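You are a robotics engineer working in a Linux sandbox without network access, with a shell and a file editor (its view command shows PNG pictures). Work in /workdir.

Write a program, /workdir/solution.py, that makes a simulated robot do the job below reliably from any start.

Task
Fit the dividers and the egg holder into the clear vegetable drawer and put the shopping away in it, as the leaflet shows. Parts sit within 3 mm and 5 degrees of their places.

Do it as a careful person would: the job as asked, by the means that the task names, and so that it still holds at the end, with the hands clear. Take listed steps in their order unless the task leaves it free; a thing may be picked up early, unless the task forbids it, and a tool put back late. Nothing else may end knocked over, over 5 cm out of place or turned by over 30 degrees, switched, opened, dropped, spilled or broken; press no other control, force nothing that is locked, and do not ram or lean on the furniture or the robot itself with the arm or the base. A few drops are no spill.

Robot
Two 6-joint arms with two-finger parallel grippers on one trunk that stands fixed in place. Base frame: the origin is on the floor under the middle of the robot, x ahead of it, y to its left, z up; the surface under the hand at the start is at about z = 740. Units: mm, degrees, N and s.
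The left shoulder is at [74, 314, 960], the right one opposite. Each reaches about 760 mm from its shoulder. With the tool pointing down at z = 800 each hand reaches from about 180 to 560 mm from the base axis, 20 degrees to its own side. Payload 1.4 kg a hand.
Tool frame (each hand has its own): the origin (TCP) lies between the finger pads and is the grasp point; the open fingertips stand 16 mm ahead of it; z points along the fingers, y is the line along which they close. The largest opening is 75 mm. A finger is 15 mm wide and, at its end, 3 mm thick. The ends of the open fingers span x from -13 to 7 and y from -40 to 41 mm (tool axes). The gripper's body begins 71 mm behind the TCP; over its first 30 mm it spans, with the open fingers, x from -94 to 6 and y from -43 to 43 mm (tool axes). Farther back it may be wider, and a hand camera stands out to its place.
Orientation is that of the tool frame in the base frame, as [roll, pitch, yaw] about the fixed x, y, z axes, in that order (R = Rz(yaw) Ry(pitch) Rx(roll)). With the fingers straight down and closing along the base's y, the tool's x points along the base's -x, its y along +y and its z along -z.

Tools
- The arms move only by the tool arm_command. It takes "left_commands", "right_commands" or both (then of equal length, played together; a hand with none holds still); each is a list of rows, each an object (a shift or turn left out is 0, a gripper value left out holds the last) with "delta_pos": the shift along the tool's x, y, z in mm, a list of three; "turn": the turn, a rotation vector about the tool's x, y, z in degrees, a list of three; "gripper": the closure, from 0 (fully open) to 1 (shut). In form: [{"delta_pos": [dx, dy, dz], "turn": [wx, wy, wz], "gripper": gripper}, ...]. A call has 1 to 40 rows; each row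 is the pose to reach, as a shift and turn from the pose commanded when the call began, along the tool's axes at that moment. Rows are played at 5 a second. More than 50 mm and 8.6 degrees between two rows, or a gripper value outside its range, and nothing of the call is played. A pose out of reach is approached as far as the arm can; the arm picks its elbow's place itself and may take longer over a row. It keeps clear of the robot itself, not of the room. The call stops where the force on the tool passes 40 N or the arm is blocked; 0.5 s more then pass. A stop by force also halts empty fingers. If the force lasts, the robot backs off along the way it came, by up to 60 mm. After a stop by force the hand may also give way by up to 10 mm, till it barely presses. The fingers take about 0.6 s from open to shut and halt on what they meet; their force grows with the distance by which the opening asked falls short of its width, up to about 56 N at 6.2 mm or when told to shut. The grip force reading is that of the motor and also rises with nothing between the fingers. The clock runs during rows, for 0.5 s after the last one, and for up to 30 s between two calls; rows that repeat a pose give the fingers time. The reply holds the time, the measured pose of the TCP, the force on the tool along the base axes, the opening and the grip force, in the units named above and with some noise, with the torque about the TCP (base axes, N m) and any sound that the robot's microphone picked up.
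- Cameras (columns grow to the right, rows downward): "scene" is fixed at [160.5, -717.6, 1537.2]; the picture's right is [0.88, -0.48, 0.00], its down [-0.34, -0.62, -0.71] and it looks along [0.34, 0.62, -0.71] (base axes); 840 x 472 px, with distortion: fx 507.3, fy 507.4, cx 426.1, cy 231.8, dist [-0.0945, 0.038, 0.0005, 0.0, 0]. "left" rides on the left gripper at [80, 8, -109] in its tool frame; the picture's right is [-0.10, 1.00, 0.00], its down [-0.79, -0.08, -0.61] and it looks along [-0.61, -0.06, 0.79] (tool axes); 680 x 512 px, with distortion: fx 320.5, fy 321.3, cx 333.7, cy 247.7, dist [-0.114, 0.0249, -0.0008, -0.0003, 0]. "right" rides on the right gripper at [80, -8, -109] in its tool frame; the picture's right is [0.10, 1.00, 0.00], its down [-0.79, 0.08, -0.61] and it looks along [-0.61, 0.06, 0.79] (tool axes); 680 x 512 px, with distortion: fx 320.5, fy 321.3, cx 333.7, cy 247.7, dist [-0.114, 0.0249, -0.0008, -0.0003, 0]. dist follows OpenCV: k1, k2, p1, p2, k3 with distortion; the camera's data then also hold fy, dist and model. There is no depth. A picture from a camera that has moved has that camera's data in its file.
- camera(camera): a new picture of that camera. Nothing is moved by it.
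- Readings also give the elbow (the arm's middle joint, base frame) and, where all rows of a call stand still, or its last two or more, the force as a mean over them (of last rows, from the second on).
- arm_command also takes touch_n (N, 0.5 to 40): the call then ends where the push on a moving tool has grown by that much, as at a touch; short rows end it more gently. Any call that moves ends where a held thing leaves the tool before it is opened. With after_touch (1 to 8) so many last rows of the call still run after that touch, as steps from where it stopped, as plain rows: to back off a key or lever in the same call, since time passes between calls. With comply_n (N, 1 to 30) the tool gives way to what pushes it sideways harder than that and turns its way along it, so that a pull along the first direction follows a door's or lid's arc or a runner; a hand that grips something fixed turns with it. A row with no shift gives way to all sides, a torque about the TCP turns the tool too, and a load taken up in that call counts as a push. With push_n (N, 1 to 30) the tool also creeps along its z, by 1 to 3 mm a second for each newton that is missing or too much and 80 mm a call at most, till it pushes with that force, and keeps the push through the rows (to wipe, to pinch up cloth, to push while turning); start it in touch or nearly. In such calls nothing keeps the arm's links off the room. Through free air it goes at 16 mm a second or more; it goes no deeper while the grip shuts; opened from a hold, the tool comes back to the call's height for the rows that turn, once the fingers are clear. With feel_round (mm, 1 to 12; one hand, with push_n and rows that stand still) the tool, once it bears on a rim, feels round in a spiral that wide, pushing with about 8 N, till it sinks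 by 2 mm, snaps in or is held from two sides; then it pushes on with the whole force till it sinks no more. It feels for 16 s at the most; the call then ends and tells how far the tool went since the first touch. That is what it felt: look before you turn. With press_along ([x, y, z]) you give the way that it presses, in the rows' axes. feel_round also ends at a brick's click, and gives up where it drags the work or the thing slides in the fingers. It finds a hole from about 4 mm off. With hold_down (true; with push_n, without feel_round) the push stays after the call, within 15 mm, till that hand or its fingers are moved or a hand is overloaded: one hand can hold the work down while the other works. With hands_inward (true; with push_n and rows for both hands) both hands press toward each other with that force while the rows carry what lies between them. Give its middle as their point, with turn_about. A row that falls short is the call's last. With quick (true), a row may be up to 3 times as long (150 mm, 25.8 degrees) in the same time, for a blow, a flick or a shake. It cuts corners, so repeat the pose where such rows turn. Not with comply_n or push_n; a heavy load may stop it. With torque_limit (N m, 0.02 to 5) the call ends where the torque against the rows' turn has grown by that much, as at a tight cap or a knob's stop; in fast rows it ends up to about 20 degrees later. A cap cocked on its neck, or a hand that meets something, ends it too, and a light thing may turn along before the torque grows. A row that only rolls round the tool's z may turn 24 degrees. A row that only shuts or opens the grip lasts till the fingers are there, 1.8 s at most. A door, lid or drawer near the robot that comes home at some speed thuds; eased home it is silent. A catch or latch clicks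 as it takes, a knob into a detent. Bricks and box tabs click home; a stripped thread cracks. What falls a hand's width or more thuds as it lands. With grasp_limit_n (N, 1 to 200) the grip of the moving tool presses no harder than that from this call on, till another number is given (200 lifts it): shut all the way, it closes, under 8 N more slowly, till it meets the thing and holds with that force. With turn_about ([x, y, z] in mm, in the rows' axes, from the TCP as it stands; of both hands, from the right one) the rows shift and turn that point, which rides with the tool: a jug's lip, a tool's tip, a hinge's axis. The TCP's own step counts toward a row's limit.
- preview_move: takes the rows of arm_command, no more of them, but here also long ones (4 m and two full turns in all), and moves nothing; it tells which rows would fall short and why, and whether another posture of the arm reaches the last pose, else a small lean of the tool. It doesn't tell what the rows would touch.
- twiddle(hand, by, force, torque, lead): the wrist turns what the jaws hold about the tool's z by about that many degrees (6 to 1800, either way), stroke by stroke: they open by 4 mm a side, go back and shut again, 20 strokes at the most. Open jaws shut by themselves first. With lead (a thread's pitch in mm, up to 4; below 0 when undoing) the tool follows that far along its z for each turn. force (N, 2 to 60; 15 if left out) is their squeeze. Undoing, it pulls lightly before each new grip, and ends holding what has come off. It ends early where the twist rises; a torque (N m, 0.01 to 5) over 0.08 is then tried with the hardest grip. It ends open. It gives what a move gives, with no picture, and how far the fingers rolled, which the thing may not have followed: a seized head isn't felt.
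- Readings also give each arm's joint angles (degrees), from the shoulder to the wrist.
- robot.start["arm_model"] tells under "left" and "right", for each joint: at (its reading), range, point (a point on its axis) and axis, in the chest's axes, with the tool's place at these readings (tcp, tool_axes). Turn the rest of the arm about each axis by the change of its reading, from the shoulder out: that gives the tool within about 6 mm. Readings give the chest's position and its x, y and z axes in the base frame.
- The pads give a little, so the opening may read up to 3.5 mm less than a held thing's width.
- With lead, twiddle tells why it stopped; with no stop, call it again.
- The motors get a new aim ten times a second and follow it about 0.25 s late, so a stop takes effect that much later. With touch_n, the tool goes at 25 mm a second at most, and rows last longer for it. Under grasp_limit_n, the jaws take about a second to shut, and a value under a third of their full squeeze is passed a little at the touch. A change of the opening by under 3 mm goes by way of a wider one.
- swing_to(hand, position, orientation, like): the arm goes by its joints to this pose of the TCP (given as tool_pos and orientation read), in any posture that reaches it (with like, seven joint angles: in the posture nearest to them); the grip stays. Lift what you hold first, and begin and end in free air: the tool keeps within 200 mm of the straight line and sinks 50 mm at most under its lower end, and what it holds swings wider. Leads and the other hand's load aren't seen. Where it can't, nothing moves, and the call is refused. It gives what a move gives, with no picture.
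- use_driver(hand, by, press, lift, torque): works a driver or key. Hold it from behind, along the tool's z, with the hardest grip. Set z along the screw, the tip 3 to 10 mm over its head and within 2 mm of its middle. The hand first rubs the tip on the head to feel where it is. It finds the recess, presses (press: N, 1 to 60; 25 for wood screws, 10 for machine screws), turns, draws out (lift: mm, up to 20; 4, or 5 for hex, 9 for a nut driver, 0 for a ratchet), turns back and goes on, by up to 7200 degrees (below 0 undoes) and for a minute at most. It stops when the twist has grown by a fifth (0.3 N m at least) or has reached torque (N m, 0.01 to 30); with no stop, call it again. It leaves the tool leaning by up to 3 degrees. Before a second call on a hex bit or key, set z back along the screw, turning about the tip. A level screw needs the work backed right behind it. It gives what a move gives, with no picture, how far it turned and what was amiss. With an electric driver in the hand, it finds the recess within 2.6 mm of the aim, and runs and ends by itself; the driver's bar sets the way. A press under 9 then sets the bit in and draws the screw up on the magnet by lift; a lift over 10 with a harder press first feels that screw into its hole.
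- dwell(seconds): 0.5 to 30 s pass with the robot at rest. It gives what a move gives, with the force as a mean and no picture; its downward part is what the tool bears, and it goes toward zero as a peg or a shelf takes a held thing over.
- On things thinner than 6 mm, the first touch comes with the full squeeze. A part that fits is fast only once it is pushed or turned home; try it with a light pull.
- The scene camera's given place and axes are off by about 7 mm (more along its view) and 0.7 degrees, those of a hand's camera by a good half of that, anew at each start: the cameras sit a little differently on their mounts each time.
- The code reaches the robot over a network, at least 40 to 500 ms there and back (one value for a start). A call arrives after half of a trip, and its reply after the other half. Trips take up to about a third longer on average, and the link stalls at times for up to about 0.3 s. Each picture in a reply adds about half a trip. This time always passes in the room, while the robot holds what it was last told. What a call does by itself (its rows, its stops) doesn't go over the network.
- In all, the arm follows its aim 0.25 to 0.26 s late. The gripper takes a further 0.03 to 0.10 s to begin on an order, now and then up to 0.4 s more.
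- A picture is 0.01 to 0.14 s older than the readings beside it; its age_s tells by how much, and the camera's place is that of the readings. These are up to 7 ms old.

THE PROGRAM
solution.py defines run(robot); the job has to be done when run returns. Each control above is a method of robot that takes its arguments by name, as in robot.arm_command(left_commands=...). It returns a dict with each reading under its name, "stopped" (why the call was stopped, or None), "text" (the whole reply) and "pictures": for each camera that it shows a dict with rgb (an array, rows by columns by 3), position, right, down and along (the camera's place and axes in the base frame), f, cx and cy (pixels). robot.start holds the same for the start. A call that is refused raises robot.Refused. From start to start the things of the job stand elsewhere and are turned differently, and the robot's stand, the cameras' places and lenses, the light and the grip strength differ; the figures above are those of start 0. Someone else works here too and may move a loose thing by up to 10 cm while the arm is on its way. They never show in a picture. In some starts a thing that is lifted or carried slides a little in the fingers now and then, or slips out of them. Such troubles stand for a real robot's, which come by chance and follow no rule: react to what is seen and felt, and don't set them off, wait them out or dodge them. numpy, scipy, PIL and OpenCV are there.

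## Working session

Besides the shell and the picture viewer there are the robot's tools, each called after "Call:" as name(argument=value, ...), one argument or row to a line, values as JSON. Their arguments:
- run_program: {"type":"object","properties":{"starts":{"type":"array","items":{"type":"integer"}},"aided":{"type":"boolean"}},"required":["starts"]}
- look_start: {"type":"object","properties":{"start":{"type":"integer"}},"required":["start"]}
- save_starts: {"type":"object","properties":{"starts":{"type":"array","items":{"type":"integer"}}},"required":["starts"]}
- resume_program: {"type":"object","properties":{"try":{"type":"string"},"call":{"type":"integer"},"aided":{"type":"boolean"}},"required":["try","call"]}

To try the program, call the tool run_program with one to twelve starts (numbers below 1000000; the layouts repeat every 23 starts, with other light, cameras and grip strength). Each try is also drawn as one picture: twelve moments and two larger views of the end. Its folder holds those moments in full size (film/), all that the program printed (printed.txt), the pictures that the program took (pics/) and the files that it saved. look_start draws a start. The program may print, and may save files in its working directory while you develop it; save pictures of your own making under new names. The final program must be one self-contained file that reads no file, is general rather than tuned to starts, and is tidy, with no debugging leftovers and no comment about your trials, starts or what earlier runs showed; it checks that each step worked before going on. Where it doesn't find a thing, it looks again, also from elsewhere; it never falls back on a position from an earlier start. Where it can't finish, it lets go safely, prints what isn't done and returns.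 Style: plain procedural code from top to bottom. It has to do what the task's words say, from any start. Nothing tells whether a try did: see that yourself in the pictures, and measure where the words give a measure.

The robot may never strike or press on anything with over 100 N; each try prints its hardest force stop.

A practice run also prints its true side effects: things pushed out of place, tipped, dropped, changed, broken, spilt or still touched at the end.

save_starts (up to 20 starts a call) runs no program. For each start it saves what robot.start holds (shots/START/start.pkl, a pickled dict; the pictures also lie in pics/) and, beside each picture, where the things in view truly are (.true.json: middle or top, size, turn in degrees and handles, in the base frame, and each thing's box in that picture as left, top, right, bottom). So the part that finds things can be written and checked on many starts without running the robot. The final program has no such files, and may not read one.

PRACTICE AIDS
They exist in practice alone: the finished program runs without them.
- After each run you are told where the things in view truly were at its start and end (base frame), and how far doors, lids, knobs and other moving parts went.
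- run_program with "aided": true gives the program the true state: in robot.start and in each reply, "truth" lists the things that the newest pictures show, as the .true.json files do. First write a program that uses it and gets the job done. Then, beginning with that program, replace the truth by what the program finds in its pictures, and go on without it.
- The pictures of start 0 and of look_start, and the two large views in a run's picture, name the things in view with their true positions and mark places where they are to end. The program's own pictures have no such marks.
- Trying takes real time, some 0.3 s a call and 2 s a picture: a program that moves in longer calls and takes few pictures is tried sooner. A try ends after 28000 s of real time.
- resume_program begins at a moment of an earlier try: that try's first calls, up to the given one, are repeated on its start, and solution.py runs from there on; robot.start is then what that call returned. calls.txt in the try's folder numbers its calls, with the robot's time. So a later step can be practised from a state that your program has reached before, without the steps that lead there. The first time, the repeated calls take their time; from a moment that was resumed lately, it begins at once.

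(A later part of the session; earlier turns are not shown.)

```bash
cd /workdir; for f in dev/src/00* dev/src/10* dev/src/20*; do echo "#### $f"; cat $f; done
```

```text
#### dev/src/00*
#### dev/src/10_geometry.py
"""Fits the dividers and the egg holder into the vegetable drawer and puts the shopping away.

One Kalman filter holds the pose of every thing and the errors of the arms' readings; it is fed
with the outlines that the cameras see. Grasps are searched for against a model of the room, and
every step is checked with a picture. Units: mm, degrees, N. Poses are 4 x 4 matrices.
"""
import cv2
import numpy as np
from scipy.spatial.transform import Rotation

# ---------------------------------------------------------------- poses

X, Y, Z = np.eye(3)


def shift(x=0.0, y=0.0, z=0.0):
    """Translation; arrays give a stack of poses."""
    x, y, z = np.broadcast_arrays(x, y, z)
    pose = np.tile(np.eye(4), x.shape + (1, 1))
    pose[..., :3, 3] = np.stack([x, y, z], -1)
    return pose


def spin(axis, degrees):
    """Rotation about an axis; an array of angles gives a stack of poses."""
    angle = np.radians(degrees)[..., None, None]
    k = cross_matrix(axis)
    pose = np.tile(np.eye(4), angle.shape[:-2] + (1, 1))
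    pose[..., :3, :3] += np.sin(angle) * k + (1 - np.cos(angle)) * (k @ k)
    return pose


def cross_matrix(v):
    return np.array([[0, -v[2], v[1]], [v[2], 0, -v[0]], [-v[1], v[0], 0]])


def inverse(pose):
    return np.linalg.inv(pose)


def carry(pose, points):
    """Points (n x 3) moved by a pose, or by each pose of a stack."""
    return points @ np.swapaxes(pose[..., :3, :3], -1, -2) + pose[..., None, :3, 3]


def moved(pose, offset):
    """The pose shifted along the axes of the frame that it is given in."""
    offset = np.asarray(offset, float)
    return shift(offset[..., 0], offset[..., 1], offset[..., 2]) @ pose


def from_six(six):
    """Pose from a shift and a rotation vector."""
    pose = shift(*six[:3])
    pose[:3, :3] = Rotation.from_rotvec(six[3:], degrees=True).as_matrix()
    return pose


def to_six(pose):
    turn = Rotation.from_matrix(pose[..., :3, :3]).as_rotvec(degrees=True)
    return np.concatenate([pose[..., :3, 3], turn], -1)


def adjoint(pose):
    """Maps a small shift and turn along the pose's own axes to a twist about the base origin."""
    axes = pose[:3, :3]
    turn = np.radians(axes)
    return np.block([[axes, cross_matrix(pose[:3, 3]) @ turn], [np.zeros((3, 3)), turn]])


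def norm(v):
    return np.linalg.norm(v, axis=-1)


def unit(v):
    return v / (norm(v)[..., None] + 1e-12)


def heading(pose):
    return np.degrees(np.arctan2(pose[..., 1, 0], pose[..., 0, 0]))


def slant(pose):
    """Angle between the pose's z axis and the vertical."""
    return np.degrees(np.arccos(np.clip(pose[..., 2, 2], -1, 1)))


def grid(*axes):
    """Every combination of the values, as one flat array for each axis."""
    return [a.ravel().astype(float) for a in np.meshgrid(*axes, indexing='ij')]


def span(low, high, step):
    return np.linspace(low, high, int(np.ceil(abs(high - low) / step)) + 1)


# ---------------------------------------------------------------- the arms

SIDE = {'left': 1, 'right': -1}
OTHER = {'left': 'right', 'right': 'left'}
JOINT_LOW = np.array([-148, -88, 2, -88, 2, -118.0])
JOINT_HIGH = np.array([173, 118, 175, 88, 178, 118.0])
SHOULDER = {hand: np.array([60.0, 300 * side, 960]) for hand, side in SIDE.items()}
UPPER_ARM, FOREARM = 264.0, np.hypot(245, 60)
ELBOW_BEND = np.degrees(np.arctan2(60, 245))
DOWN = spin(Y, 180.0)
FLANGE = shift(-44, 0, -166.3) @ DOWN
FULL_OPEN = 75.0


def pointing(azimuth, tilt, roll=0.0):
    """Tool pointing down, rolled about itself, then tilted toward the azimuth."""
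    return spin(Z, azimuth) @ spin(-Y, tilt) @ spin(Z, roll) @ DOWN


def arm_links(hand, q):
    """The frames of the six joints and of the tool, and each joint's axis in its own frame."""
    side = SIDE[hand]
    axes = [-side * Z, Y, Y, Y, side * X, side * Z]
    offsets = [SHOULDER[hand], (20, 0, 0), (0, 0, UPPER_ARM), (245, 0, 60), (0, 0, -74), (0, 0, 0)]
    angles = q - np.array([0, 0, 90, 90, 90, 0])
    links = [np.eye(4)]
    for k in range(6):
        links.append(links[-1] @ shift(*offsets[k]) @ spin(axes[k], angles[..., k]))
    return links[1:] + [links[-1] @ FLANGE], axes


def forward(hand, q):
    return arm_links(hand, q)[0][-1]


def backward(hand, tool):
    """Joint angles, elbow up, for a tool pose or a stack of them; NaN where the arm is too short."""
    side = SIDE[hand]
    wrist = tool @ inverse(FLANGE)
    arm = wrist[..., :3, 3] - SHOULDER[hand]
    swing = np.degrees(np.arctan2(arm[..., 1], arm[..., 0]))
    turn = spin(Z, -swing) @ wrist
    pitch = np.arctan2(turn[..., 0, 2], turn[..., 2, 2])
    sideways = -np.arcsin(np.clip(turn[..., 1, 2], -1, 1))
    roll = np.arctan2(turn[..., 1, 0], turn[..., 1, 1])
    out = np.hypot(arm[..., 0], arm[..., 1]) - 20 + 74 * np.sin(pitch)
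    up = arm[..., 2] + 74 * np.cos(pitch)
    cosine = (out ** 2 + up ** 2 - UPPER_ARM ** 2 - FOREARM ** 2) / (2 * UPPER_ARM * FOREARM)
    bend = np.arccos(np.where(abs(cosine) < 1, cosine, np.nan))
    lift = np.arctan2(out, up) - np.arctan2(FOREARM * np.sin(bend), UPPER_ARM + FOREARM * np.cos(bend))
    lift, elbow, pitch = np.degrees(lift), np.degrees(bend) + ELBOW_BEND, np.degrees(pitch)
    return np.stack([-side * swing, lift, elbow, pitch - lift - elbow + 180,
                     90 + side * np.degrees(sideways), side * np.degrees(roll)], -1)


def joint_room(q):
    """Degrees left to the nearest joint limit or to the stretched elbow; negative out of reach."""
    room = np.minimum(q - JOINT_LOW, JOINT_HIGH - q).min(-1)
    return np.nan_to_num(np.minimum(room, (q[..., 2] - ELBOW_BEND - 6) / 2), nan=-99)


def gravity_torque(hand, q, load):
    """Rough torque (N m) that the arm's own weight and a load (kg) put on each joint."""
    links, axes = arm_links(hand, q)
    at = [link[..., :3, 3] for link in links]
    masses = [(1, 1.2, (at[1] + at[2]) / 2), (2, 1.0, (at[2] + at[3]) / 2), (3, 0.45, (at[3] + at[4]) / 2),
              (4, 0.4, at[4]), (5, 0.6, at[4] - 70 * links[5][..., :3, 2]), (5, load, at[6])]
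    torque = []
    for k in range(6):
        lever = sum(mass * (centre - at[k]) for link, mass, centre in masses if link >= k)
        torque.append((np.cross(lever, -9.81e-3 * Z) * (links[k][..., :3, :3] @ axes[k])).sum(-1))
    return np.stack(torque, -1)


#### dev/src/20_shapes.py
# ---------------------------------------------------------------- what the things look like
# A thing's frame lies in the middle of its underside, x along its length and z up.
# The drawer's x points away from its handle.

TABLE_Z = 740.0

# Ranges of log brightness, red against blue, and green, each relative to the table's wood.
COLOURS = {
    'clear': [(-0.3, 1.0), (-0.75, -0.3), (-0.08, 0.08)],
    'green': [(-0.4, 1.2), (-0.8, -0.25), (0.13, 0.45)],
    'white': [(0.3, 1.6), (-0.75, -0.4), (-0.08, 0.06)],
    'paper': [(0.4, 1.7), (-0.7, -0.3), (-0.05, 0.08)],
    'shell': [(-0.3, 0.9), (-0.12, 0.3), (-0.05, 0.07)],
    'lit shell': [(0.3, 0.9), (-0.12, 0.25), (-0.05, 0.07)],
    'orange': [(-0.6, 0.9), (0.55, 2.8), (0.0, 0.9)],
    'cream': [(0.0, 1.6), (-0.55, -0.12), (-0.02, 0.2)],
    'pale': [(0.55, 1.6), (-0.55, -0.2), (0.0, 0.1)],
    'leaf': [(0.2, 1.4), (-0.35, 0.1), (0.11, 0.3)],
    'pulp': [(-0.2, 0.85), (-0.45, -0.15), (-0.04, 0.06)],
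    'blue': [(-0.5, 0.8), (-2.0, -0.9), (-0.15, 0.12)],
    'bottle': [(-0.5, 1.5), (-2.0, -0.3), (-0.15, 0.12)],
    'label': [(-0.4, 0.9), (-0.45, 0.2), (-0.7, -0.12)],
    'wrapper': [(-0.4, 1.6), (-0.55, 0.2), (-0.7, 0.2)],
    'dark': [(-2.0, -0.15), (-0.8, -0.1), (-0.12, 0.06)],
}
COLOUR = {name: k for k, name in enumerate(COLOURS)}
COLOUR_RANGE = np.array(list(COLOURS.values()), np.float32)
COLOUR_SOFT = np.array([0.2, 0.08, 0.035], np.float32)


def edge_rows(points, first, second, colour, one_sided=False, radius=0.0):
    """Edge samples: the point, the normals of the two faces that meet there, the colour, whether
    the edge counts only while its first face is turned to the camera, and how it is rounded."""
    points, first, second = (a.reshape(-1, 3) for a in np.broadcast_arrays(points, first, second))
    return np.c_[points - radius * (first + second), first, second,
                 np.tile([COLOUR[colour], one_sided, radius], (len(points), 1))]


def box_edges(half, centre, colour, radii=(0, 0, 0), keep=lambda first, second: True, one_sided=False):
    """Edges of a box. radii: of its lower, upright and upper edges; keep chooses by the faces' normals."""
    half, faces, rows = np.array(half, float), [Y, -Y, X, -X, Z, -Z], []
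    for k, first in enumerate(faces):
        for second in faces[k // 2 * 2 + 2:]:
            if keep(first, second):
                along = np.cross(first, second) * half
                count = int(np.ceil(norm(along) / 1.7))
                steps = (np.arange(count)[:, None] + 0.5) / count * 2 - 1
                points = centre + (first + second) * half + steps * along
                rows.append(edge_rows(points, first, second, colour, one_sided, radii[int(second[2]) + 1]))
    return np.vstack(rows)


def skin_edges(rings, colour):
    """Edges of a mesh given as a stack of rings that run anticlockwise about the stack's way."""
    beside = np.roll(rings, -1, 1)
    face = unit(np.cross(beside[1:] - rings[:-1], rings[1:] - beside[:-1]))
    return np.vstack([edge_rows((rings[1:] + rings[:-1]) / 2, np.roll(face, 1, 1), face, colour),
                      edge_rows((rings + beside)[1:-1] / 2, face[:-1], face[1:], colour)])


def lathe(profile, count=28, squareness=2.0):
    """Rings about z from a profile of (radius, z), with long stretches divided."""
    profile = np.array(profile, float)
    parts = [np.linspace(a, b, int(abs(b[1] - a[1]) / 5) + 1, endpoint=False)
             for a, b in zip(profile, profile[1:])]
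    radius, z = np.vstack(parts + [profile[-1]]).T
    angle = np.arange(count) * 2 * np.pi / count
    ring = np.c_[np.cos(angle), np.sin(angle)]
    ring /= (abs(ring) ** squareness).sum(1, keepdims=True) ** (1 / squareness)
    return np.dstack([radius[:, None, None] * ring, np.tile(z[:, None], count)])


def oval(radius, half_height, squareness, taper=0.0):
    """Profile of a superellipse that stands on z = 0 and narrows upward by taper."""
    angle = np.linspace(-np.pi / 2, np.pi / 2, 19)
    out, up = np.cos(angle), np.sin(angle)
    scale = (abs(out) ** squareness + abs(up) ** squareness) ** (-1 / squareness)
    return np.c_[radius * out * scale * (1 - taper * up * scale), half_height * (1 + up * scale)]


def tray_edges(half_length, half_width, top, sheet, holes, hole_radius, colour):
    """A sheet with round holes that stands on a leg along each long side."""
    rows = [box_edges((half_length, half_width, sheet / 2), (0, 0, top - sheet / 2), colour,
                      keep=lambda first, second: second[2] > 0 or first[1] == 0),
            box_edges((half_length, half_width, top / 2), (0, 0, top / 2), colour,
                      keep=lambda first, second: second[2] <= 0 and first[1] != 0, one_sided=True)]
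    ring = spin(Z, np.arange(0, 360, 12.0))[:, :3, 0]
    for x, y in holes:
        rows.append(edge_rows((x, y, top) + hole_radius * ring, Z, -ring, colour))
        rows.append(edge_rows((x, y, top - sheet) + hole_radius * ring, -Z, -ring, colour))
    return np.vstack(rows)


def solid(half, centre, corner=0.0, rounding=0.0):
    """A box with rounded corners (seen from above) and rounded top and bottom edges."""
    return [*centre, *half, corner, rounding]


def solid_distance(solids, points):
    """Signed distance from points, given relative to each solid's middle."""
    corner, rounding = solids[..., 6], solids[..., 7]
    beyond = abs(points) - solids[..., 3:6]

    def rounded(a, b, radius):
        a, b = a + radius, b + radius
        return np.hypot(np.maximum(a, 0), np.maximum(b, 0)) + np.minimum(np.maximum(a, b), 0) - radius

    return rounded(rounded(beyond[..., 0], beyond[..., 1], corner), beyond[..., 2], rounding)


def kind_of(edges, solids, spots, period=0):
    """period: the turn about z after which it looks the same (0: it is round).
    spots: points on it with the colour that they show, the first one on its z axis."""
    edges, solids = np.vstack(edges), np.array(solids, float)
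    spots = np.array([(*point, COLOUR[colour]) for point, colour in spots], float)
    around = solids[0, :2] + (solids[0, 3:5] + 15) * np.delete(np.stack(grid([-1, 0, 1], [-1, 0, 1]), -1), 4, 0)
    return dict(edges=edges, solids=solids, period=period, size=norm(edges[:, :2]).max(), spots=spots,
                around=np.c_[around, np.tile(spots[0, 2:], (8, 1))])


def divider_kind(length, ribs=()):
    solids = [solid((length / 2, 2, 35), (0, 0, 35))] + [solid((5.6, 3, 30), (x, 5 * side, 30)) for x, side in ribs]
    spots = [((x * length, 0, 55), 'green') for x in (0, -0.4, -0.2, 0.2, 0.4)]
    return kind_of([box_edges((length / 2 - 0.4, 1.9, 34.8), (0, 0, 35), 'green')], solids, spots, 360 if ribs else 180)


def drawer_kind():
    handle = ((5.6, 79.4, 8.6), (-126, 0, 73.8))
    edges = [box_edges((119.7, 190, 42.2), (0, 0, 42.2), 'clear', (2.2, 5.4, 0)), box_edges(*handle, 'white', (0.5, 0.5, 0.5))]
    solids = [solid((120, 190, 1.5), (0, 0, 1.5)), solid(*handle)]
    for side in (1, -1):
        solids += [solid((1.5, 190, 42.5), (118.5 * side, 0, 42.5)), solid((120, 1.5, 42.5), (0, 188.5 * side, 42.5)),
                   solid((5.6, 3, 33.5), (LONG_SLOT, 184 * side, 33.5)),
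                   solid((3, 5.6, 33.5), (-114, CROSS_SLOT * side, 33.5))]
    solids.append(solid((3, 5.6, 33.5), (114, SHORT_SLOT, 33.5)))
    spots = [((x, y, 20), 'clear') for x, y in zip(*grid([0, -100, 100], [0, -165, 165]))]
    return kind_of(edges, solids, spots, 360)


def holder_kind():
    tab = ((19.5, 1.7, 14), (0, 0, 35.3))
    edges = [tray_edges(71.2, 53, 21.5, 0.8, HOLDER_HOLES, 18, 'white'),
             box_edges(*tab, 'white', keep=lambda first, second: second[2] >= 0)]
    spots = [((x, y, 22), 'white') for x, y in zip(*grid([0, -64, -30, 30, 64], [0]))]
    spots += [((x, y, 22), 'white') for x, y in zip(*grid([-23, 23], [-45, 45]))]
    return kind_of(edges, [solid((71, 53, 11), (0, 0, 11)), solid(*tab)], spots, 180)


def carton_kind():
    spots = [((x, y, 22), 'pulp') for x, y in [(0, 0), *zip(*grid([-90, -33, 33, 90], [-54, 0, 54]))]]
    return kind_of([tray_edges(98.1, 62, 21.2, 1.3, CARTON_HOLES, 18.1, 'pulp')], [solid((98, 62, 11), (0, 0, 11))], spots, 180)


def leaflet_kind():
    """A board that leans back from its lower edge, which is the frame's y axis."""
    tipped = spin(Y, 30.0)
    edges = box_edges((1, 210, 150), (1, 0, 155), 'paper')
    edges = edges[edges[:, 2] < 160]
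    edges[:, :9] = (edges[:, :9].reshape(-1, 3) @ tipped[:3, :3].T).reshape(-1, 9)
    steps = [solid((12, 210, 13), tipped[:3, 2] * up + 8 * X) for up in span(13, 340, 28)]
    spots = [(tipped[:3, 2] * up + y * Y, 'paper') for y, up in zip(*grid([0, -203, 203], [6, 90]))]
    return kind_of([edges], [solid((95, 210, 2), (95, 0, 2))] + steps, spots, 360)


def round_kind(profile, colour, solids, spots):
    return kind_of([skin_edges(lathe(profile), colour)], solids, spots)


def lying(rings, height):
    """Rings about z laid along x at a height."""
    return rings[..., [2, 0, 1]] + height * Z


LONG_SLOT, SHORT_SLOT, CROSS_SLOT = 42.0, -51.0, 62.5
HOLDER_HOLES = list(zip(*grid([-47, 0, 47], [-27, 27])))
CARTON_HOLES = list(zip(*grid([-66, 0, 66], [-33, 33])))
BOTTLE = [(0, 0), (14, 0), (19.2, 3), (19.2, 47.6), (13, 63.5), (13, 69)]
CAP = [(13, 68), (13, 72.3), (0, 72.3)]
RADISH = [(0, -89.2), (12.3, -86.3), (18.3, -74.8), (23.7, -50), (25.8, -19), (26.2, 14), (25.1, 48), (22.5, 69),
          (17.9, 80.6), (7.6, 84.4), (6.6, 89.2), (0, 89.2)]
CAKE = [(0, -61.9), (11.9, -61.4), (19, -57.4), (24.2, -48), (25, -30), (25, 30), (24.2, 48), (19, 57.4), (11.9, 61.4), (0, 61.9)]
RACK_FLOOR = 4.5
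RACK_PLACES = {'long divider': (0, 0), 'short divider': (0, 42), 'cross divider 1': (135, 42), 'cross divider 2': (-135, 42)}

KINDS = {
    'drawer': drawer_kind(),
    'long divider': divider_kind(370, [(CROSS_SLOT, 1), (-CROSS_SLOT, 1), (SHORT_SLOT, -1)]),
    'short divider': divider_kind(69),
    'cross divider': divider_kind(153),
    'egg holder': holder_kind(),
    'carton': carton_kind(),
    'leaflet': leaflet_kind(),
    'egg': round_kind(oval(21.1, 26.4, 2.13, 0.165) + (0, 1.6), 'shell', [solid((21.5, 21.5, 27), (0, 0, 27), 21.5, 21.5)],
                      [((0, 0, 36), 'lit shell'), ((0, 0, 46), 'lit shell')]),
    'mandarin': round_kind(oval(25.7, 18.5, 3.3, 0.03) + (0, 2.1), 'orange', [solid((26.3, 26.3, 20), (0, 0, 20), 26.3, 14)],
                           [((x, y, 25), 'orange') for x, y in [(0, 0), *zip(*grid([-12, 12], [-12, 12]))]]),
    'bottle': kind_of([skin_edges(lathe(BOTTLE), 'bottle'), skin_edges(lathe(CAP), 'bottle')],
                      [solid((19.5, 19.5, 26), (0, 0, 26), 19.5, 2), solid((14, 14, 10), (0, 0, 62), 14, 1)],
                      [((0, 0, 72), 'blue'), ((0, 0, 55), 'bottle'), ((0, 0, 30), 'bottle')]),
    'rice cake': kind_of([skin_edges(lying(lathe(CAKE, 28, 3.2) * (1, 0.68, 1), 18.6), 'cream')],
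                         [solid((62, 25, 18), (0, 0, 18), 18, 12)],
                         [((0, 0, 26), 'wrapper')] + [((x, y, 26), 'pale') for x, y in zip(*grid([-44, 44], [-8, 8]))]
                         + [((x, y, 34), 'label') for x, y in zip(*grid([-6, 6], [-12, 12]))], 180),
    'radish': kind_of([skin_edges(lying(lathe(RADISH), 24.8), 'cream')], [solid((90, 26, 25), (0, 0, 25), 25, 25)],
                      [((x, 0, 30), 'pale') for x in (0, -70, -35, 30)] + [((72, 0, 30), 'leaf')], 360),
}


def sort_of(name):
    """Things of one kind are told apart by a number after its name."""
    return name.rstrip(' 123456')


def rack_kind():
    """The rack is known by the dividers that stand in it; its frame lies under the long one."""
    edges, spots = [], []
    for name, (x, y) in RACK_PLACES.items():
        kind = KINDS[sort_of(name)]
        edges.append(kind['edges'][kind['edges'][:, 2] > 25] + np.r_[x, y, RACK_FLOOR, np.zeros(9)])
        spots += [(spot[:3] + (x, y, RACK_FLOOR), 'green') for spot in kind['spots']]
    return kind_of(edges, [solid((220, 35, 10), (0, 21, 10))], spots, 360)


KINDS['rack'] = rack_kind()

# A finger, by tool z: where its far edge is (tool x) and how thick it is.
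FINGER = np.array([(-66, -98, 23), (-54, -98, 23), (-50, -80, 22), (-42, -62, 19), (-30, -43, 14.5), (-20, -36.5, 10.3),
                   (-10, -30.2, 6.3), (0, -23.9, 4.45), (8, -18.2, 3.1), (16, -10.9, 1.5)], float)
FINGER_NEAR = 6.5
PAD = 1.3


def finger_corners(z):
    """The corners of a shut finger's cross-sections."""
    far, thick = (np.interp(z, FINGER[:, 0], FINGER[:, k]) for k in (1, 2))
    near, inner, outer = FINGER_NEAR + 0 * z, PAD + 0 * z, PAD + thick
    return np.array([(near, inner, z), (near, outer, z), (far, outer, z), (far, inner, z)]).transpose(2, 0, 1)


def fingers_kind():
    """The open fingers, whose outline tells where a hand's camera sits."""
    rings = finger_corners(span(-30, 16, 2)) + FULL_OPEN / 2 * Y
    one = np.vstack([skin_edges(rings, 'dark')[:4 * (len(rings) - 1)], edge_rows(rings[-1, :2].mean(0), X, Z, 'dark')])
    return dict(edges=np.vstack([one, one * np.r_[np.tile([1, -1, 1], 3), 1, 1, 1]]), size=FULL_OPEN / 2)


KINDS['fingers'] = fingers_kind()


def finger_points():
    """Points along a finger's edges and on its back, close enough that no wall fits between them."""
    edges = finger_corners(np.r_[span(16, -30, 3.3), span(-32, -54, 2), -60, -68])
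    points = [edges[:, 1], edges[:, 2], edges[::2, 0], edges[::2, 3]]
    for corners in finger_corners(np.r_[16, 10, 2, -8, -18, -28, -38, -46, -54, -68]):
        points.append(np.linspace(corners[1], corners[2], 7)[1:-1])
    return np.vstack(points)


def body_balls():
    """The gripper's rail, motor and camera, as balls (tool x, y, z and radius)."""
    camera = carry(shift(88.5, 0, -120) @ spin(Y, -37.7), np.stack(grid([-7, 7], [-14, 0, 14], [-7, 7]), -1))
    parts = [(*grid(span(-86, -5, 17), span(-32, 32, 17), [-79]), 14), (*grid([-44], [0], [-105, -125, -145, -165]), 32),
             (*grid(span(-10, 74, 12), [0], [-123]), 9), (*camera.T, 7)]
    return np.vstack([np.stack(np.broadcast_arrays(*part), -1) for part in parts])


FINGER_POINTS, BODY_BALLS = finger_points(), body_balls()


def hand_balls(opening):
    """The whole hand at an opening, as balls in the tool frame."""
    finger = np.c_[FINGER_POINTS + opening / 2 * Y, np.zeros(len(FINGER_POINTS))]
    return np.vstack([finger, finger * (1, -1, 1, 1), BODY_BALLS])


def arm_balls(hand, q):
    """The arm's links as balls in the base frame; q may be a stack."""
    at = [link[..., :3, 3] for link in arm_links(hand, q)[0]]
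    balls = []
    for start, end, radius, count in [(at[0] - 70 * Z, at[1], 50, 2), (at[1], at[2], 45, 7), (at[2], at[3], 48, 7),
                                      (at[3], at[4], 42, 3)]:
        for share in np.linspace(0, 1, count):
            centre = start + share * (end - start)
            balls.append(np.concatenate([centre, np.full(centre.shape[:-1] + (1,), radius)], -1))
    return np.stack(balls, -2)

cat: 'dev/src/00*': No such file or directory
```

```bash
cd /workdir; for f in dev/src/30* ; do echo "#### $f"; cat $f; done
```

```text
#### dev/src/30_filter.py
# ---------------------------------------------------------------- the filter
# Its state is the error of each arm's readings and a small shift and turn of each thing. A thing
# hangs on a parent (nothing, a hand or another thing); the cameras are things without a shape.

FILTER = {}
THINGS = {}
ARMS = {}

# An arm's errors: joint offsets, sag per N m, and a part that changes with the posture.
OFFSET, SAG, PLAY = slice(0, 6), slice(6, 12), slice(12, 18)
PLAY_SD = np.array([0.07, 0.06, 0.06, 0.1, 0.1, 0.1])
ARM_SD = np.r_[0.8, 0.8, 0.8, 3, 3, 3, 0, 0.04, 0.07, 0.25, 0.3, 0, PLAY_SD]
USUAL_SAG = np.array([0, 0.06, 0, 0.55, 0.95, 0])
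PLAY_REACH = 25.0
# How far friction keeps each motor behind its aim, and backlash each joint behind its motor.
FRICTION_LAG = np.array([0.15, 0.41, 0.29, 0.22, 0.21, 0.23])
BACKLASH = np.array([0.1, 0.04, 0.03, 0.01, 0.08, 0.05])


def add_state(sd):
    """Adds independent values to the state; returns where they are."""
    count = len(FILTER['mean'])
    FILTER['mean'] = np.r_[FILTER['mean'], np.zeros(len(sd))]
    FILTER['cov'] = np.pad(FILTER['cov'], (0, len(sd)))
    where = slice(count, count + len(sd))
    FILTER['cov'][where, where] = np.diag(np.square(sd))
    return where


def set_thing(name, parent, pose, sd):
    """Says anew where a thing is relative to its parent, and how surely (along its own axes)."""
    if name not in THINGS:
        THINGS[name] = dict(kind=KINDS.get(sort_of(name)), slot=add_state(np.zeros(6)))
    thing = THINGS[name]
    thing.update(parent=parent, base=pose)
    FILTER['mean'][thing['slot']] = 0
    FILTER['cov'][thing['slot']] = 0
    FILTER['cov'][:, thing['slot']] = 0
    loosen(name, sd)


def spread_of(name, sd, frame=None):
    """Shifts and turns along a thing's own axes that equal the given ones along those of a frame."""
    spread = np.diag(np.array(sd, float))
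    return spread if frame is None else np.linalg.solve(adjoint(where(name)), adjoint(frame) @ spread)


def loosen(name, sd, frame=None):
    """The thing may have moved by about so much, along its own axes or those of a frame."""
    slot, spread = THINGS[name]['slot'], spread_of(name, sd, frame)
    FILTER['cov'][slot, slot] += spread @ spread.T


def reading_error(hand, q):
    """How far the joints stand from their readings, and the torque that makes them sag."""
    errors = FILTER['mean'][ARMS[hand]['slot']]
    torque = gravity_torque(hand, q, ARMS[hand]['load'])
    kept = np.exp(-norm(q - ARMS[hand]['joints']) / PLAY_REACH)[..., None]
    return errors[OFFSET] + (USUAL_SAG + errors[SAG]) * torque + errors[PLAY] * kept, torque


def arm_base(hand):
    """Leads from where the arm is read to be to where its shoulder truly holds it."""
    return where(hand + ' shoulder') @ shift(*-SHOULDER[hand])


def true_tool(hand, q):
    return arm_base(hand) @ forward(hand, q + reading_error(hand, q)[0])


def joints_for(hand, tool):
    """Joint readings at which the tool truly has this pose (or these poses)."""
    true = backward(hand, inverse(arm_base(hand)) @ tool)
    return true - reading_error(hand, true - FILTER['mean'][ARMS[hand]['slot']][OFFSET])[0]


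def take_reading(hand, tool):
    """Notes the joint angles that a reading of the tool's pose stands for."""
    arm = ARMS[hand]
    q = backward(hand, tool)
    if np.isfinite(q).all():
        advance_arm(hand, q - BACKLASH * np.clip(np.nan_to_num(backward(hand, arm['aim']) - q) / FRICTION_LAG, -1, 1))


def advance_arm(hand, q):
    """Brings the filter to a new posture of the arm; what was known of the old one fades."""
    arm = ARMS[hand]
    kept = np.exp(-norm(q - arm['joints']) / PLAY_REACH)
    play = np.arange(arm['slot'].start, arm['slot'].stop)[PLAY]
    FILTER['mean'][play] *= kept
    FILTER['cov'][play] *= kept
    FILTER['cov'][:, play] *= kept
    FILTER['cov'][play, play] += (1 - kept ** 2) * PLAY_SD ** 2
    arm['joints'] = q


def locate(name, known=None):
    """The pose of a hand or thing in the base frame, and its twist for each value of the state."""
    known = {} if known is None else known
    if name in known:
        return known[name]
    pose, twist = np.eye(4), np.zeros((6, len(FILTER['mean'])))
    if name in ARMS:
        q = ARMS[name]['joints']
        error, torque = reading_error(name, q)
        links, axes = arm_links(name, q + error)
        pose, twist = locate(name + ' shoulder', known)
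        links, twist = pose @ shift(*-SHOULDER[name]) @ np.array(links), twist.copy()
        joints = np.stack([adjoint(link)[:, 3:] @ axis for link, axis in zip(links, axes)], 1)
        twist[:, ARMS[name]['slot']] = np.c_[joints, joints * torque, joints]
        pose = links[-1]
    elif name is not None:
        thing = THINGS[name]
        pose, twist = locate(thing['parent'], known)
        pose, twist = pose @ thing['base'] @ from_six(FILTER['mean'][thing['slot']]), twist.copy()
        twist[:, thing['slot']] += adjoint(pose)
    known[name] = pose, twist
    return known[name]


def where(name):
    return locate(name)[0]


def relative(name, parent):
    return inverse(where(parent)) @ where(name)


def doubt(name, other):
    """Standard deviation of a thing's pose relative to another one, along its own axes."""
    pose, twist = locate(name)
    change = np.linalg.solve(adjoint(pose), twist - locate(other)[1])
    return np.sqrt(np.diag(change @ FILTER['cov'] @ change.T).clip(0))


def hang_on(name, parent):
    """From now on the thing moves with another parent; what is known of its place is kept."""
    (pose, twist), (parent_pose, parent_twist) = locate(name), locate(parent)
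    thing = THINGS[name]
    change = np.eye(len(FILTER['mean']))
    change[thing['slot']] = np.linalg.solve(adjoint(pose), twist - parent_twist)
    FILTER['cov'] = change @ FILTER['cov'] @ change.T
    FILTER['mean'][thing['slot']] = 0
    thing.update(parent=parent, base=inverse(parent_pose) @ pose)


def unite(name, twin):
    """Two things are one and the same; the twin is forgotten."""
    (pose, twist), (twin_pose, twin_twist) = locate(name), locate(twin)
    change = np.linalg.solve(adjoint(pose), twist - twin_twist)
    shared = FILTER['cov'] @ change.T
    gain = shared @ inverse(change @ shared + np.diag(np.square([1, 1, 1, 0.3, 0.3, 0.3])))
    FILTER['mean'] += gain @ to_six(inverse(pose) @ twin_pose)
    FILTER['cov'] -= gain @ shared.T
    del THINGS[twin]


def read_pose(reply, hand):
    pose = shift(*reply[hand + '_tool_pos'])
    pose[:3, :3] = Rotation.from_euler('xyz', reply[hand + '_orientation'], degrees=True).as_matrix()
    return pose


def picture_pose(picture):
    u, _, v = np.linalg.svd(np.array([picture['right'], picture['down'], picture['along']]).T)
    pose = shift(*picture['position'])
    pose[:3, :3] = u @ v
    return pose


def start_filter(start):
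    THINGS.clear()
    FILTER.update(mean=np.zeros(0), cov=np.zeros((0, 0)))
    set_thing('scene camera', None, picture_pose(start['pictures']['scene']), [5, 5, 9, 0.5, 0.5, 0.5])
    set_thing('stand', None, shift(60, 0, 960) @ spin(Y, -0.6), [8, 5, 3, 0.3, 0.5, 0.3])
    for hand, side in SIDE.items():
        tool = read_pose(start, hand)
        q = backward(hand, tool)
        set_thing(hand + ' shoulder', 'stand', shift(0, 300 * side, 0), [3, 3, 2, 0.2, 0.2, 0])
        ARMS[hand] = dict(slot=add_state(ARM_SD), joints=q, aim=tool, droop=np.zeros(6),
                          opening=start[hand + '_grip_width'], holds=None, load=0.0)
        set_thing(hand + ' camera', hand, inverse(tool) @ picture_pose(start['pictures'][hand]), [3, 3, 5.5, 0.3, 0.3, 0.3])
        set_thing(hand + ' fingers', hand, np.eye(4), np.zeros(6))
        THINGS[hand + ' fingers']['kind'] = KINDS['fingers']
```

```bash
cd /workdir; for f in dev/src/40* ; do echo "#### $f"; cat $f; done
```

```text
#### dev/src/40_vision.py
# ---------------------------------------------------------------- seeing

RANDOM = np.random.default_rng(0)


def project(view, points):
    """Pixels of points given in the camera's frame; those that it can't see land far outside."""
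    lens = view['picture']
    k1, k2, p1, p2, k3 = lens['dist']
    depth = np.maximum(points[..., 2], 1e-3)
    x, y = points[..., 0] / depth, points[..., 1] / depth
    seen = (x * x + y * y < 3.5) & (depth > 15)
    x, y = np.where(seen, x, -2.5), np.where(seen, y, -2.5)
    r = x * x + y * y
    bulge = 1 + r * (k1 + r * (k2 + r * k3))
    column = lens['f'] * (x * bulge + 2 * p1 * x * y + p2 * (r + 2 * x * x)) + lens['cx']
    row = lens['fy'] * (y * bulge + p1 * (r + 2 * y * y) + 2 * p2 * x * y) + lens['cy']
    return np.where(seen[..., None], np.stack([column, row], -1), -999.0)


def pixel(image, at):
    """Nearest pixels; outside the picture, those of its border."""
    height, width = image.shape[:2]
    return image[np.clip(at[..., 1] + 0.5, 0, height - 1).astype(int), np.clip(at[..., 0] + 0.5, 0, width - 1).astype(int)]


def colour_match(colours, which, shade=0.0):
    """How well colours fit their ranges, from 0 to 1; shade allows them to be that much darker."""
    ranges = COLOUR_RANGE[np.asarray(which, int)] - np.float32([[shade, 0], [0, 0], [0, 0]])
    excess = np.maximum(np.maximum(ranges[..., 0] - colours, colours - ranges[..., 1]), 0) / COLOUR_SOFT
    return np.exp(-0.5 * (excess ** 2).sum(-1))


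def mask_robot(view):
    """Marks the border of the picture and the pixels that the robot may cover."""
    mask = np.zeros(view['colour'].shape[:2], np.uint8)
    cv2.rectangle(mask, (0, 0), (mask.shape[1] - 1, mask.shape[0] - 1), 1, 5)
    to_camera = inverse(where(view['camera']))
    for hand, arm in ARMS.items():
        balls = hand_balls(arm['opening'])
        points = carry(to_camera @ where(hand), balls[:, :3])
        for finger in np.split(points[:2 * len(FINGER_POINTS)], 2):
            for low, high in ((-15, 17), (-33, -13), (-70, -29)):
                at = project(view, finger[(FINGER_POINTS[:, 2] > low) & (FINGER_POINTS[:, 2] < high)])
                if (at > -999).all():
                    hull = cv2.convexHull(at.round().astype(np.int32))
                    cv2.fillConvexPoly(mask, hull, 1)
                    cv2.polylines(mask, [hull], True, 1, int(2 + 5 * view['picture']['f'] / norm(finger[0])))
        links = arm_balls(hand, arm['joints'])
        points = np.vstack([points[-len(BODY_BALLS):], carry(to_camera, links[:, :3])])
        for at, point, radius in zip(project(view, points), points, np.r_[BODY_BALLS[:, 3], links[:, 3]]):
            if at[0] > -999 and point[2] > 2 * radius:
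                cv2.circle(mask, tuple(at.astype(int).tolist()), int((radius + 4) * view['picture']['f'] / point[2]), 1, -1)
    view['masked'] = mask > 0


def make_view(camera, picture):
    """Prepares a picture: its colours relative to the table's wood, and what the robot hides."""
    if camera in ARMS:
        take_reading(camera, picture_pose(picture) @ inverse(THINGS[camera + ' camera']['base']))
    rgb = cv2.GaussianBlur(picture['rgb'].astype(np.float32), (0, 0), 0.8) + 6
    red, green, blue = np.moveaxis(np.log(rgb), -1, 0)
    colour = np.dstack([(red + green + blue) / 3, red - blue, green - (red + blue) / 2])
    view = dict(camera=camera + ' camera', picture=picture, colour=colour,
                arms=postures(), pose=where(camera + ' camera'))
    mask_robot(view)
    table = np.stack(grid(span(240, 820, 8), span(-720, 650, 8), [TABLE_Z]), -1)
    at = project(view, carry(inverse(where(view['camera'])), table))
    at = at[~pixel(view['masked'], at)]
    sample = pixel(colour, at)
    at = at[(abs(sample[:, 1] - 0.65) < 0.3) & (abs(sample[:, 2] - 0.03) < 0.09)]
    lens = THINGS[view['camera']]
    if len(at) > 30:
        lens['wood'] = np.median(pixel(colour, at), 0), np.median(pixel(rgb, at), 0)
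    wood_colour, wood_rgb = lens.get('wood', (np.float32([4.1, 0.6, 0.03]), np.float32([80, 62, 45])))
    view.update(colour=colour - wood_colour, light=rgb / wood_rgb)
    return view


def postures():
    return {hand: (arm['joints'], arm['opening']) for hand, arm in ARMS.items()}


def return_to(arms):
    """Sets the filter's arms to postures that they once had."""
    for hand, (q, opening) in arms.items():
        advance_arm(hand, q)
        ARMS[hand]['opening'] = opening


def outline(view, kind, poses):
    """Outline samples of a kind at a stack of poses in the camera's frame.

    Returns for each sample: its pose's number, its edge, the outward way in the thing's frame,
    the pixel, the outward way in the picture, and pixels per mm."""
    edges = kind['edges']
    eyes = inverse(poses)[:, :3, 3]
    first = eyes @ edges[:, 3:6].T - (edges[:, :3] * edges[:, 3:6]).sum(1)
    second = eyes @ edges[:, 6:9].T - (edges[:, :3] * edges[:, 6:9]).sum(1)
    which, k = np.nonzero((first * second < 0) & ((first > 0) | (edges[:, 10] == 0)))
    edges = edges[k]
    outward = unit(edges[:, 3:6] * abs(second[which, k, None]) + edges[:, 6:9] * abs(first[which, k, None]))
    edges[:, :3] += edges[:, 11:12] * outward
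    axes = poses[which, :3, :3]
    point = np.einsum('nij,nj->ni', axes, edges[:, :3]) + poses[which, :3, 3]
    way = np.einsum('nij,nj->ni', axes, outward)
    at = project(view, point)
    tangent = unit(project(view, point + 0.2 * unit(np.cross(point, way))) - at)
    normal = np.c_[tangent[:, 1], -tangent[:, 0]]
    scale = ((project(view, point + 0.2 * way) - at) * normal).sum(1) / 0.2
    return which, edges, outward, at, normal, scale


def room_solids(names, known=None):
    """The solids of these things: for each the pose of its middle in the base frame, and its row."""
    poses, rows = [np.zeros((0, 4, 4))], [np.zeros((0, 8))]
    for name in names:
        solids = THINGS[name]['kind']['solids']
        poses.append(locate(name, known)[0] @ shift(*solids[:, :3].T))
        rows.append(solids)
    return np.concatenate(poses), np.concatenate(rows)


def hidden(points, eye, solids):
    """Which of the points have a solid between them and the eye."""
    poses, rows = solids
    to_solid = inverse(poses)
    start = carry(to_solid, points)
    way = carry(to_solid, eye[None]) - start + 1e-9
    ends = np.stack([(sign * (rows[:, None, 3:6] + 0.5) - start) / way for sign in (-1, 1)])
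    enter, leave = np.maximum(ends.min(0).max(-1), 1.5 / norm(way)), np.minimum(ends.max(0).min(-1), 1)
    s, k = np.nonzero(enter < leave)
    share = enter[s, k] + (leave - enter)[s, k] * np.array([[0.25], [0.5], [0.75]])
    inside = solid_distance(rows[s], start[s, k] + share[..., None] * way[s, k]).min(0) < 0.5
    return np.isin(np.arange(len(points)), k[inside])


def edge_candidates(view, at, normal, colours, reach, masked):
    """The likeliest edges along each sample's normal: their offsets (pixels) and weights."""
    steps = np.arange(-reach - 3, reach + 4)
    line = at[:, None] + steps[:, None] * normal[:, None]
    profile = 0
    for aside in (-1.5, 0, 1.5):
        spots = (line + aside * normal[:, None, ::-1] * (1, -1)).astype(np.float32)
        profile = profile + cv2.remap(view['light'], spots[..., 0], spots[..., 1], cv2.INTER_LINEAR,
                                      borderMode=cv2.BORDER_REPLICATE) / 3
    slope = norm(profile[:, 4:-2] - profile[:, 2:-4])
    before, middle, after = slope[:, :-2], slope[:, 1:-1], slope[:, 2:]
    offset = steps[4:-4] + np.clip((before - after) / (2 * (before - 2 * middle + after) - 1e-9), -0.5, 0.5)
    lit, shaded = (colour_match(pixel(view['colour'], line), colours[:, None], shade) for shade in (0, 1.1))
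    match = 0.15 * lit + 0.85 * shaded
    inner, outer = np.maximum(match[:, 1:-7], match[:, 2:-6]), match[:, 7:-1]
    contrast = middle / norm(profile[:, 4:-4])
    weight = contrast ** 2 / (contrast ** 2 + 0.04 ** 2) * inner * (1 - 0.25 * outer)
    weight *= (middle > before) & (middle >= after) & ~(masked & pixel(view['masked'], line[:, 4:-4]))
    best = np.argsort(-weight, 1)[:, :4]
    return np.take_along_axis(offset, best, 1), np.take_along_axis(weight, best, 1)


def fit_outline(view, kind, camera, pose, solids, mean, cov):
    """Fits a kind's outline to a picture, given a prior on the shift and turn from its pose.

    Returns None where too little of it is in sight."""
    start = pose @ from_six(mean)
    _, edges, outward, at, normal, scale = outline(view, kind, (inverse(camera) @ start)[None])
    masked = kind is not KINDS['fingers']
    keep = np.flatnonzero(~pixel(view['masked'], at) if masked else at[:, 0] > 0)
    cells = np.c_[at[keep] // 5, normal[keep] > 0]
    keep = keep[np.unique(cells, axis=0, return_index=True)[1]]
    keep = keep[~hidden(carry(start, edges[keep, :3]), camera[:3, 3], solids)]
    if len(keep) < 8:
        return None
    edges, outward, at, normal, scale = (a[keep] for a in (edges, outward, at, normal, scale))
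    rate = scale[:, None] * np.c_[outward, np.radians(np.cross(edges[:, :3], outward))]
    spread = np.percentile(np.sqrt(((rate @ cov) * rate).sum(1).clip(0)), 90)
    offset, weight = edge_candidates(view, at, normal, edges[:, 9], int(np.clip(2.5 * spread + 5, 6, 60)), masked)
    noise = np.hypot(0.5, 0.2 * scale)
    values, vectors = np.linalg.eigh(cov)
    root = vectors * np.sqrt(values.clip(0))
    white = rate @ root

    def closeness(guess, blur):
        miss = (offset - (guess @ white.T)[..., None]) / np.hypot(noise, blur)[:, None]
        return weight * np.exp(-0.5 * miss ** 2)

    def merit(guess, blur):
        return np.log(closeness(guess, blur).max(-1) + 0.2).sum(-1) - (guess ** 2).sum(-1)

    guesses, width = np.zeros((1, 6)), 1.3
    while spread * width > 1.5:
        drawn = guesses[RANDOM.integers(len(guesses), size=400)] + RANDOM.normal(size=(400, 6)) * width
        drawn, width = np.vstack([guesses, drawn]), width / 2
        guesses = drawn[np.argsort(-merit(drawn, spread * width * 0.7))[:12]]
    for blur in (1.5, 1.0, 0.7, 0.5, 0.3, 0, 0):
        close = closeness(guesses, blur)
        share = close / (close.sum(-1, keepdims=True) + 0.08) / (noise ** 2 + blur ** 2)[:, None] / 3
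        normal_matrix = np.einsum('gn,ni,nj->gij', share.sum(-1), white, white) + np.eye(6)
        guesses = np.linalg.solve(normal_matrix, ((share * offset).sum(-1) @ white)[..., None])[..., 0]
    best = np.argmax(merit(guesses, 0))
    information = rate.T @ (share[best].sum(-1)[:, None] * rate)
    return dict(count=len(keep), support=closeness(guesses[best], 1.0).max(-1).mean(), surprise=norm(guesses[best]),
                change=root @ guesses[best], information=information,
                pull=rate.T @ (share[best] * offset).sum(-1) + information @ mean,
                DEBUG=(edges, outward, at, normal, scale, offset, close[best], rate))


def shaped_things():
    return [name for name, thing in THINGS.items() if thing['kind'] and thing['kind'] is not KINDS['fingers']
            and not thing.get('lost')]


def solids_around(name, known=None):
    return room_solids([other for other in shaped_things() if other != name and 'fingers' not in name], known)


def fit_all(view):
    """Updates the filter with the outline of each thing that should be in sight; returns their fits."""
    hand = THINGS[view['camera']]['parent']
    edge_on = [name for name in RACK_PLACES if hand and ARMS[hand]['holds'] == name]
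    names = sorted((name for name in shaped_things() if name not in edge_on + ['rack']),
                   key=lambda name: -THINGS[name]['kind']['size'])
    if hand and ARMS[hand]['opening'] > FULL_OPEN - 0.6:
        names.insert(0, hand + ' fingers')
    prior_mean, prior_cov = FILTER['mean'].copy(), FILTER['cov'].copy()
    for _ in range(3):
        mask_robot(view)
        known, fits = {}, {}
        camera, camera_twist = locate(view['camera'], known)
        mean, cov = prior_mean.copy(), prior_cov.copy()
        for name in names:
            pose, twist = locate(name, known)
            kind = THINGS[name]['kind']
            change = np.linalg.solve(adjoint(pose), twist - camera_twist)
            expected, shared = change @ (mean - FILTER['mean']), cov @ change.T
            fit = fit_outline(view, kind, camera, pose, solids_around(name, known), expected, change @ shared)
            if fit is None:
                continue
            fits[name] = fit
            fit['good'] = fit['support'] > 0.42 and fit['surprise'] < 5
            if fit['good']:
                floor = np.diag(np.square([0.25] * 3 + [np.degrees(0.25 / kind['size'])] * 3))
                soften = inverse(np.eye(6) + fit['information'] @ floor)
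                information, pull = soften @ fit['information'], soften @ fit['pull']
                gain = shared @ inverse(np.eye(6) + information @ change @ shared)
                mean = mean + gain @ (pull - information @ expected)
                cov = cov - gain @ information @ shared.T
        FILTER.update(mean=mean, cov=(cov + cov.T) / 2)
        view['pose'] = where(view['camera'])
        if norm(to_six(inverse(camera) @ view['pose']) * (1, 1, 1, 4, 4, 4)) < 4:
            break
    return fits


def stray_of(name):
    """How far a thing may have slid in the fingers or been nudged, and along which axes."""
    parent = THINGS[name]['parent']
    if parent in ARMS:
        return [5, 0.1, 6, 0.2, 10, 0.2], where(parent)
    if 'divider' in name:
        return [2, 2, 3, 1, 1, 1], where(name)
    lean = 4 * (sort_of(name) in ('egg', 'mandarin'))
    return [5, 5, 1.5 * (parent is not None), lean, lean, 200 / THINGS[name]['kind']['size']], where(name)


def has_strayed(view, name, fit):
    """Whether the picture shows a thing clearly better a little aside of where it is thought to be."""
    if fit['count'] < (30 if THINGS[name]['parent'] in ARMS else 20) or 'fingers' in name or (fit['good'] and fit['support'] > 0.7):
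        return False
    spread = spread_of(name, *stray_of(name))
    wider = fit_outline(view, THINGS[name]['kind'], view['pose'], where(name), solids_around(name), np.zeros(6),
                        spread @ spread.T + np.diag(doubt(name, view['camera']) ** 2))
    return bool(wider) and wider['support'] > max(0.55, fit['support'] + (0.12 if fit['surprise'] < 5 else -0.03))


def track(view, may_stray=True):
    """Takes a picture into the filter. Returns the fit of each thing that should be in sight."""
    now = postures()
    return_to(view['arms'])
    before = dict(mean=FILTER['mean'].copy(), cov=FILTER['cov'].copy())
    fits = fit_all(view)
    strays = [name for name, fit in fits.items() if may_stray and has_strayed(view, name, fit)]
    if strays:
        DEBUG('  strays', {name: round(fits[name]['support'], 2) for name in strays})
        FILTER.update(before)
        for name in strays:
            loosen(name, *stray_of(name))
        fits = fit_all(view)
    return_to(now)
    return fits


def edge_maps(view):
    """How much each pixel looks like an edge, for eight ways of its normal."""
    if 'edge maps' not in view:
        light = cv2.GaussianBlur(view['light'], (0, 0), 1.0)
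        across, down = (cv2.Sobel(light, -1, *way) / 4 / norm(light)[..., None] for way in ((1, 0), (0, 1)))
        slopes = np.array([np.minimum(norm(across * np.cos(a) + down * np.sin(a)), 0.1) for a in np.arange(8) * np.pi / 8])
        ridges = np.maximum(slopes - np.roll(slopes, 4, 0), 0).astype(np.float32) * 10
        view['edge maps'] = np.dstack([cv2.GaussianBlur(cv2.dilate(ridge, np.ones((3, 3))), (0, 0), 1.5) for ridge in ridges])
    return view['edge maps']


def colour_score(view, kind, poses):
    """For poses in the camera's frame: the summed match of the spots in sight, and their number."""
    at = project(view, carry(poses, kind['spots'][:, :3]))
    seen = ~pixel(view['masked'], at)
    return (colour_match(pixel(view['colour'], at), kind['spots'][:, 3]) * seen).sum(1), seen.sum(1)


def outline_score(view, kind, poses):
    """The same for the outline."""
    sparse = dict(edges=kind['edges'][np.random.default_rng(0).permutation(len(kind['edges']))[:450]])
    which, edges, _, at, normal, _ = outline(view, sparse, poses)
    seen = ~pixel(view['masked'], at)
    which, edges, at, normal = which[seen], edges[seen], at[seen], normal[seen]
    way = np.round(np.arctan2(normal[:, 1], normal[:, 0]) * 8 / np.pi).astype(int) % 8
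    score = pixel(edge_maps(view), at)[np.arange(len(at)), way]
    score *= colour_match(pixel(view['colour'], at - 4 * normal), edges[:, 9])
    return np.bincount(which, score, len(poses)), np.bincount(which, minlength=len(poses))


def pooled(scorer, views, kind, poses, slack):
    """A score's mean over all that the pictures show of each pose; slack favours what is well seen."""
    sums = np.zeros((2, len(poses)))
    for view in views:
        to_camera = inverse(view['pose'])
        middles = carry(to_camera, poses[:, :3, 3])
        margin = kind['size'] * view['picture']['f'] / norm(middles)[:, None]
        at = project(view, middles)
        near = ((at > -margin) & (at < view['masked'].shape[::-1] + margin)).all(1)
        near = np.flatnonzero(near & (norm(middles) < 1.9 * view['picture']['f'] + kind['size']))
        for start in range(0, len(near), 1000):
            some = near[start:start + 1000]
            sums[:, some] += scorer(view, kind, to_camera @ poses[some])
    return sums[0] / (sums[1] + slack)


def on_table(x, y, yaw=0.0):
    return shift(x, y, TABLE_Z) @ spin(Z, yaw)


def propose(views, kind, places, yaws, wanted):
    """The likeliest poses of a kind, well apart from each other, among these places and turns."""
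    middle = dict(spots=kind['spots'][:1], size=0)
    places = places[pooled(colour_score, views, middle, places, 0.3) > 0.25]
    poses = (places[:, None] @ spin(Z, yaws)).reshape(-1, 4, 4)
    colour = pooled(colour_score, views, kind, poses, 0.3 * len(kind['spots']))
    likely = colour > 0.4 * colour.max(initial=0)
    poses, colour = poses[likely], colour[likely]
    colour *= 1 - 0.8 * pooled(colour_score, views, dict(kind, spots=kind['around']), poses, 0.1)
    best = np.argsort(-colour)[:1500]
    poses, score = poses[best], pooled(outline_score, views, kind, poses[best], 25) * colour[best]
    chosen = []
    while len(chosen) < wanted and score.max(initial=0) > 0.02:
        chosen.append(poses[np.argmax(score)])
        score[norm(poses[:, :3, 3] - chosen[-1][:3, 3]) < 20] = 0
    return chosen


def confirm(views, kind, pose, solids):
    """How well the pictures bear out a kind at about this pose, from 0 to 1."""
    cov = np.diag(np.square([3, 3, 1.5, 0.4, 0.4, 3 if kind['period'] else 0.01]))
    fits = [(view, fit_outline(view, kind, view['pose'], pose, solids, np.zeros(6), cov)) for view in views]
    fits = [(view, fit) for view, fit in fits if fit]
    if not fits:
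        return 0.0
    support = sum(fit['support'] * fit['count'] for _, fit in fits) / (sum(fit['count'] for _, fit in fits) + 10)
    return support * np.sqrt(pooled(colour_score, [view for view, _ in fits], kind, pose[None], 0.1)[0])


def distance_to(solids, points):
    """Distance from each point to the nearest solid."""
    poses, rows = solids
    return solid_distance(rows[:, None], carry(inverse(poses), points)).min(0, initial=999)


def free_places(leave_out=()):
    """Places all over the table on which no known thing stands."""
    places = on_table(*grid(span(230, 830, 5), span(-740, 660, 5)))
    solids = room_solids([name for name in shaped_things() if name not in leave_out])
    return places[distance_to(solids, places[:, :3, 3] + 8 * Z) > 12]


def find(names, views, places, yaws=None):
    """Looks for things of one kind at these places; returns the names of those that it found."""
    kind = KINDS[sort_of(names[0])]
    yaws = np.arange(0, kind['period'] or 1, 8.0) if yaws is None else np.array(yaws)
    solids = room_solids([name for name in shaped_things() if name not in names])
    core = kind['solids'][:1, :3] + Z
    scored = [(confirm(views, kind, pose, solids), pose) for pose in propose(views, kind, places, yaws, len(names) + 4)]
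    found = []
    DEBUG(names[0], ' '.join('%.2f(%d,%d,%d)' % (score, *pose[:2, 3], heading(pose)) for score, pose in scored))
    for score, pose in sorted(scored, key=lambda pair: -pair[0]):
        if score > 0.3 and len(found) < len(names) and distance_to(room_solids(found), carry(pose, core))[0] > 12:
            found.append(names[len(found)])
            set_thing(found[-1], None, pose, [5, 5, 0.3, 0, 0, 4 if kind['period'] else 0])
    return found
```

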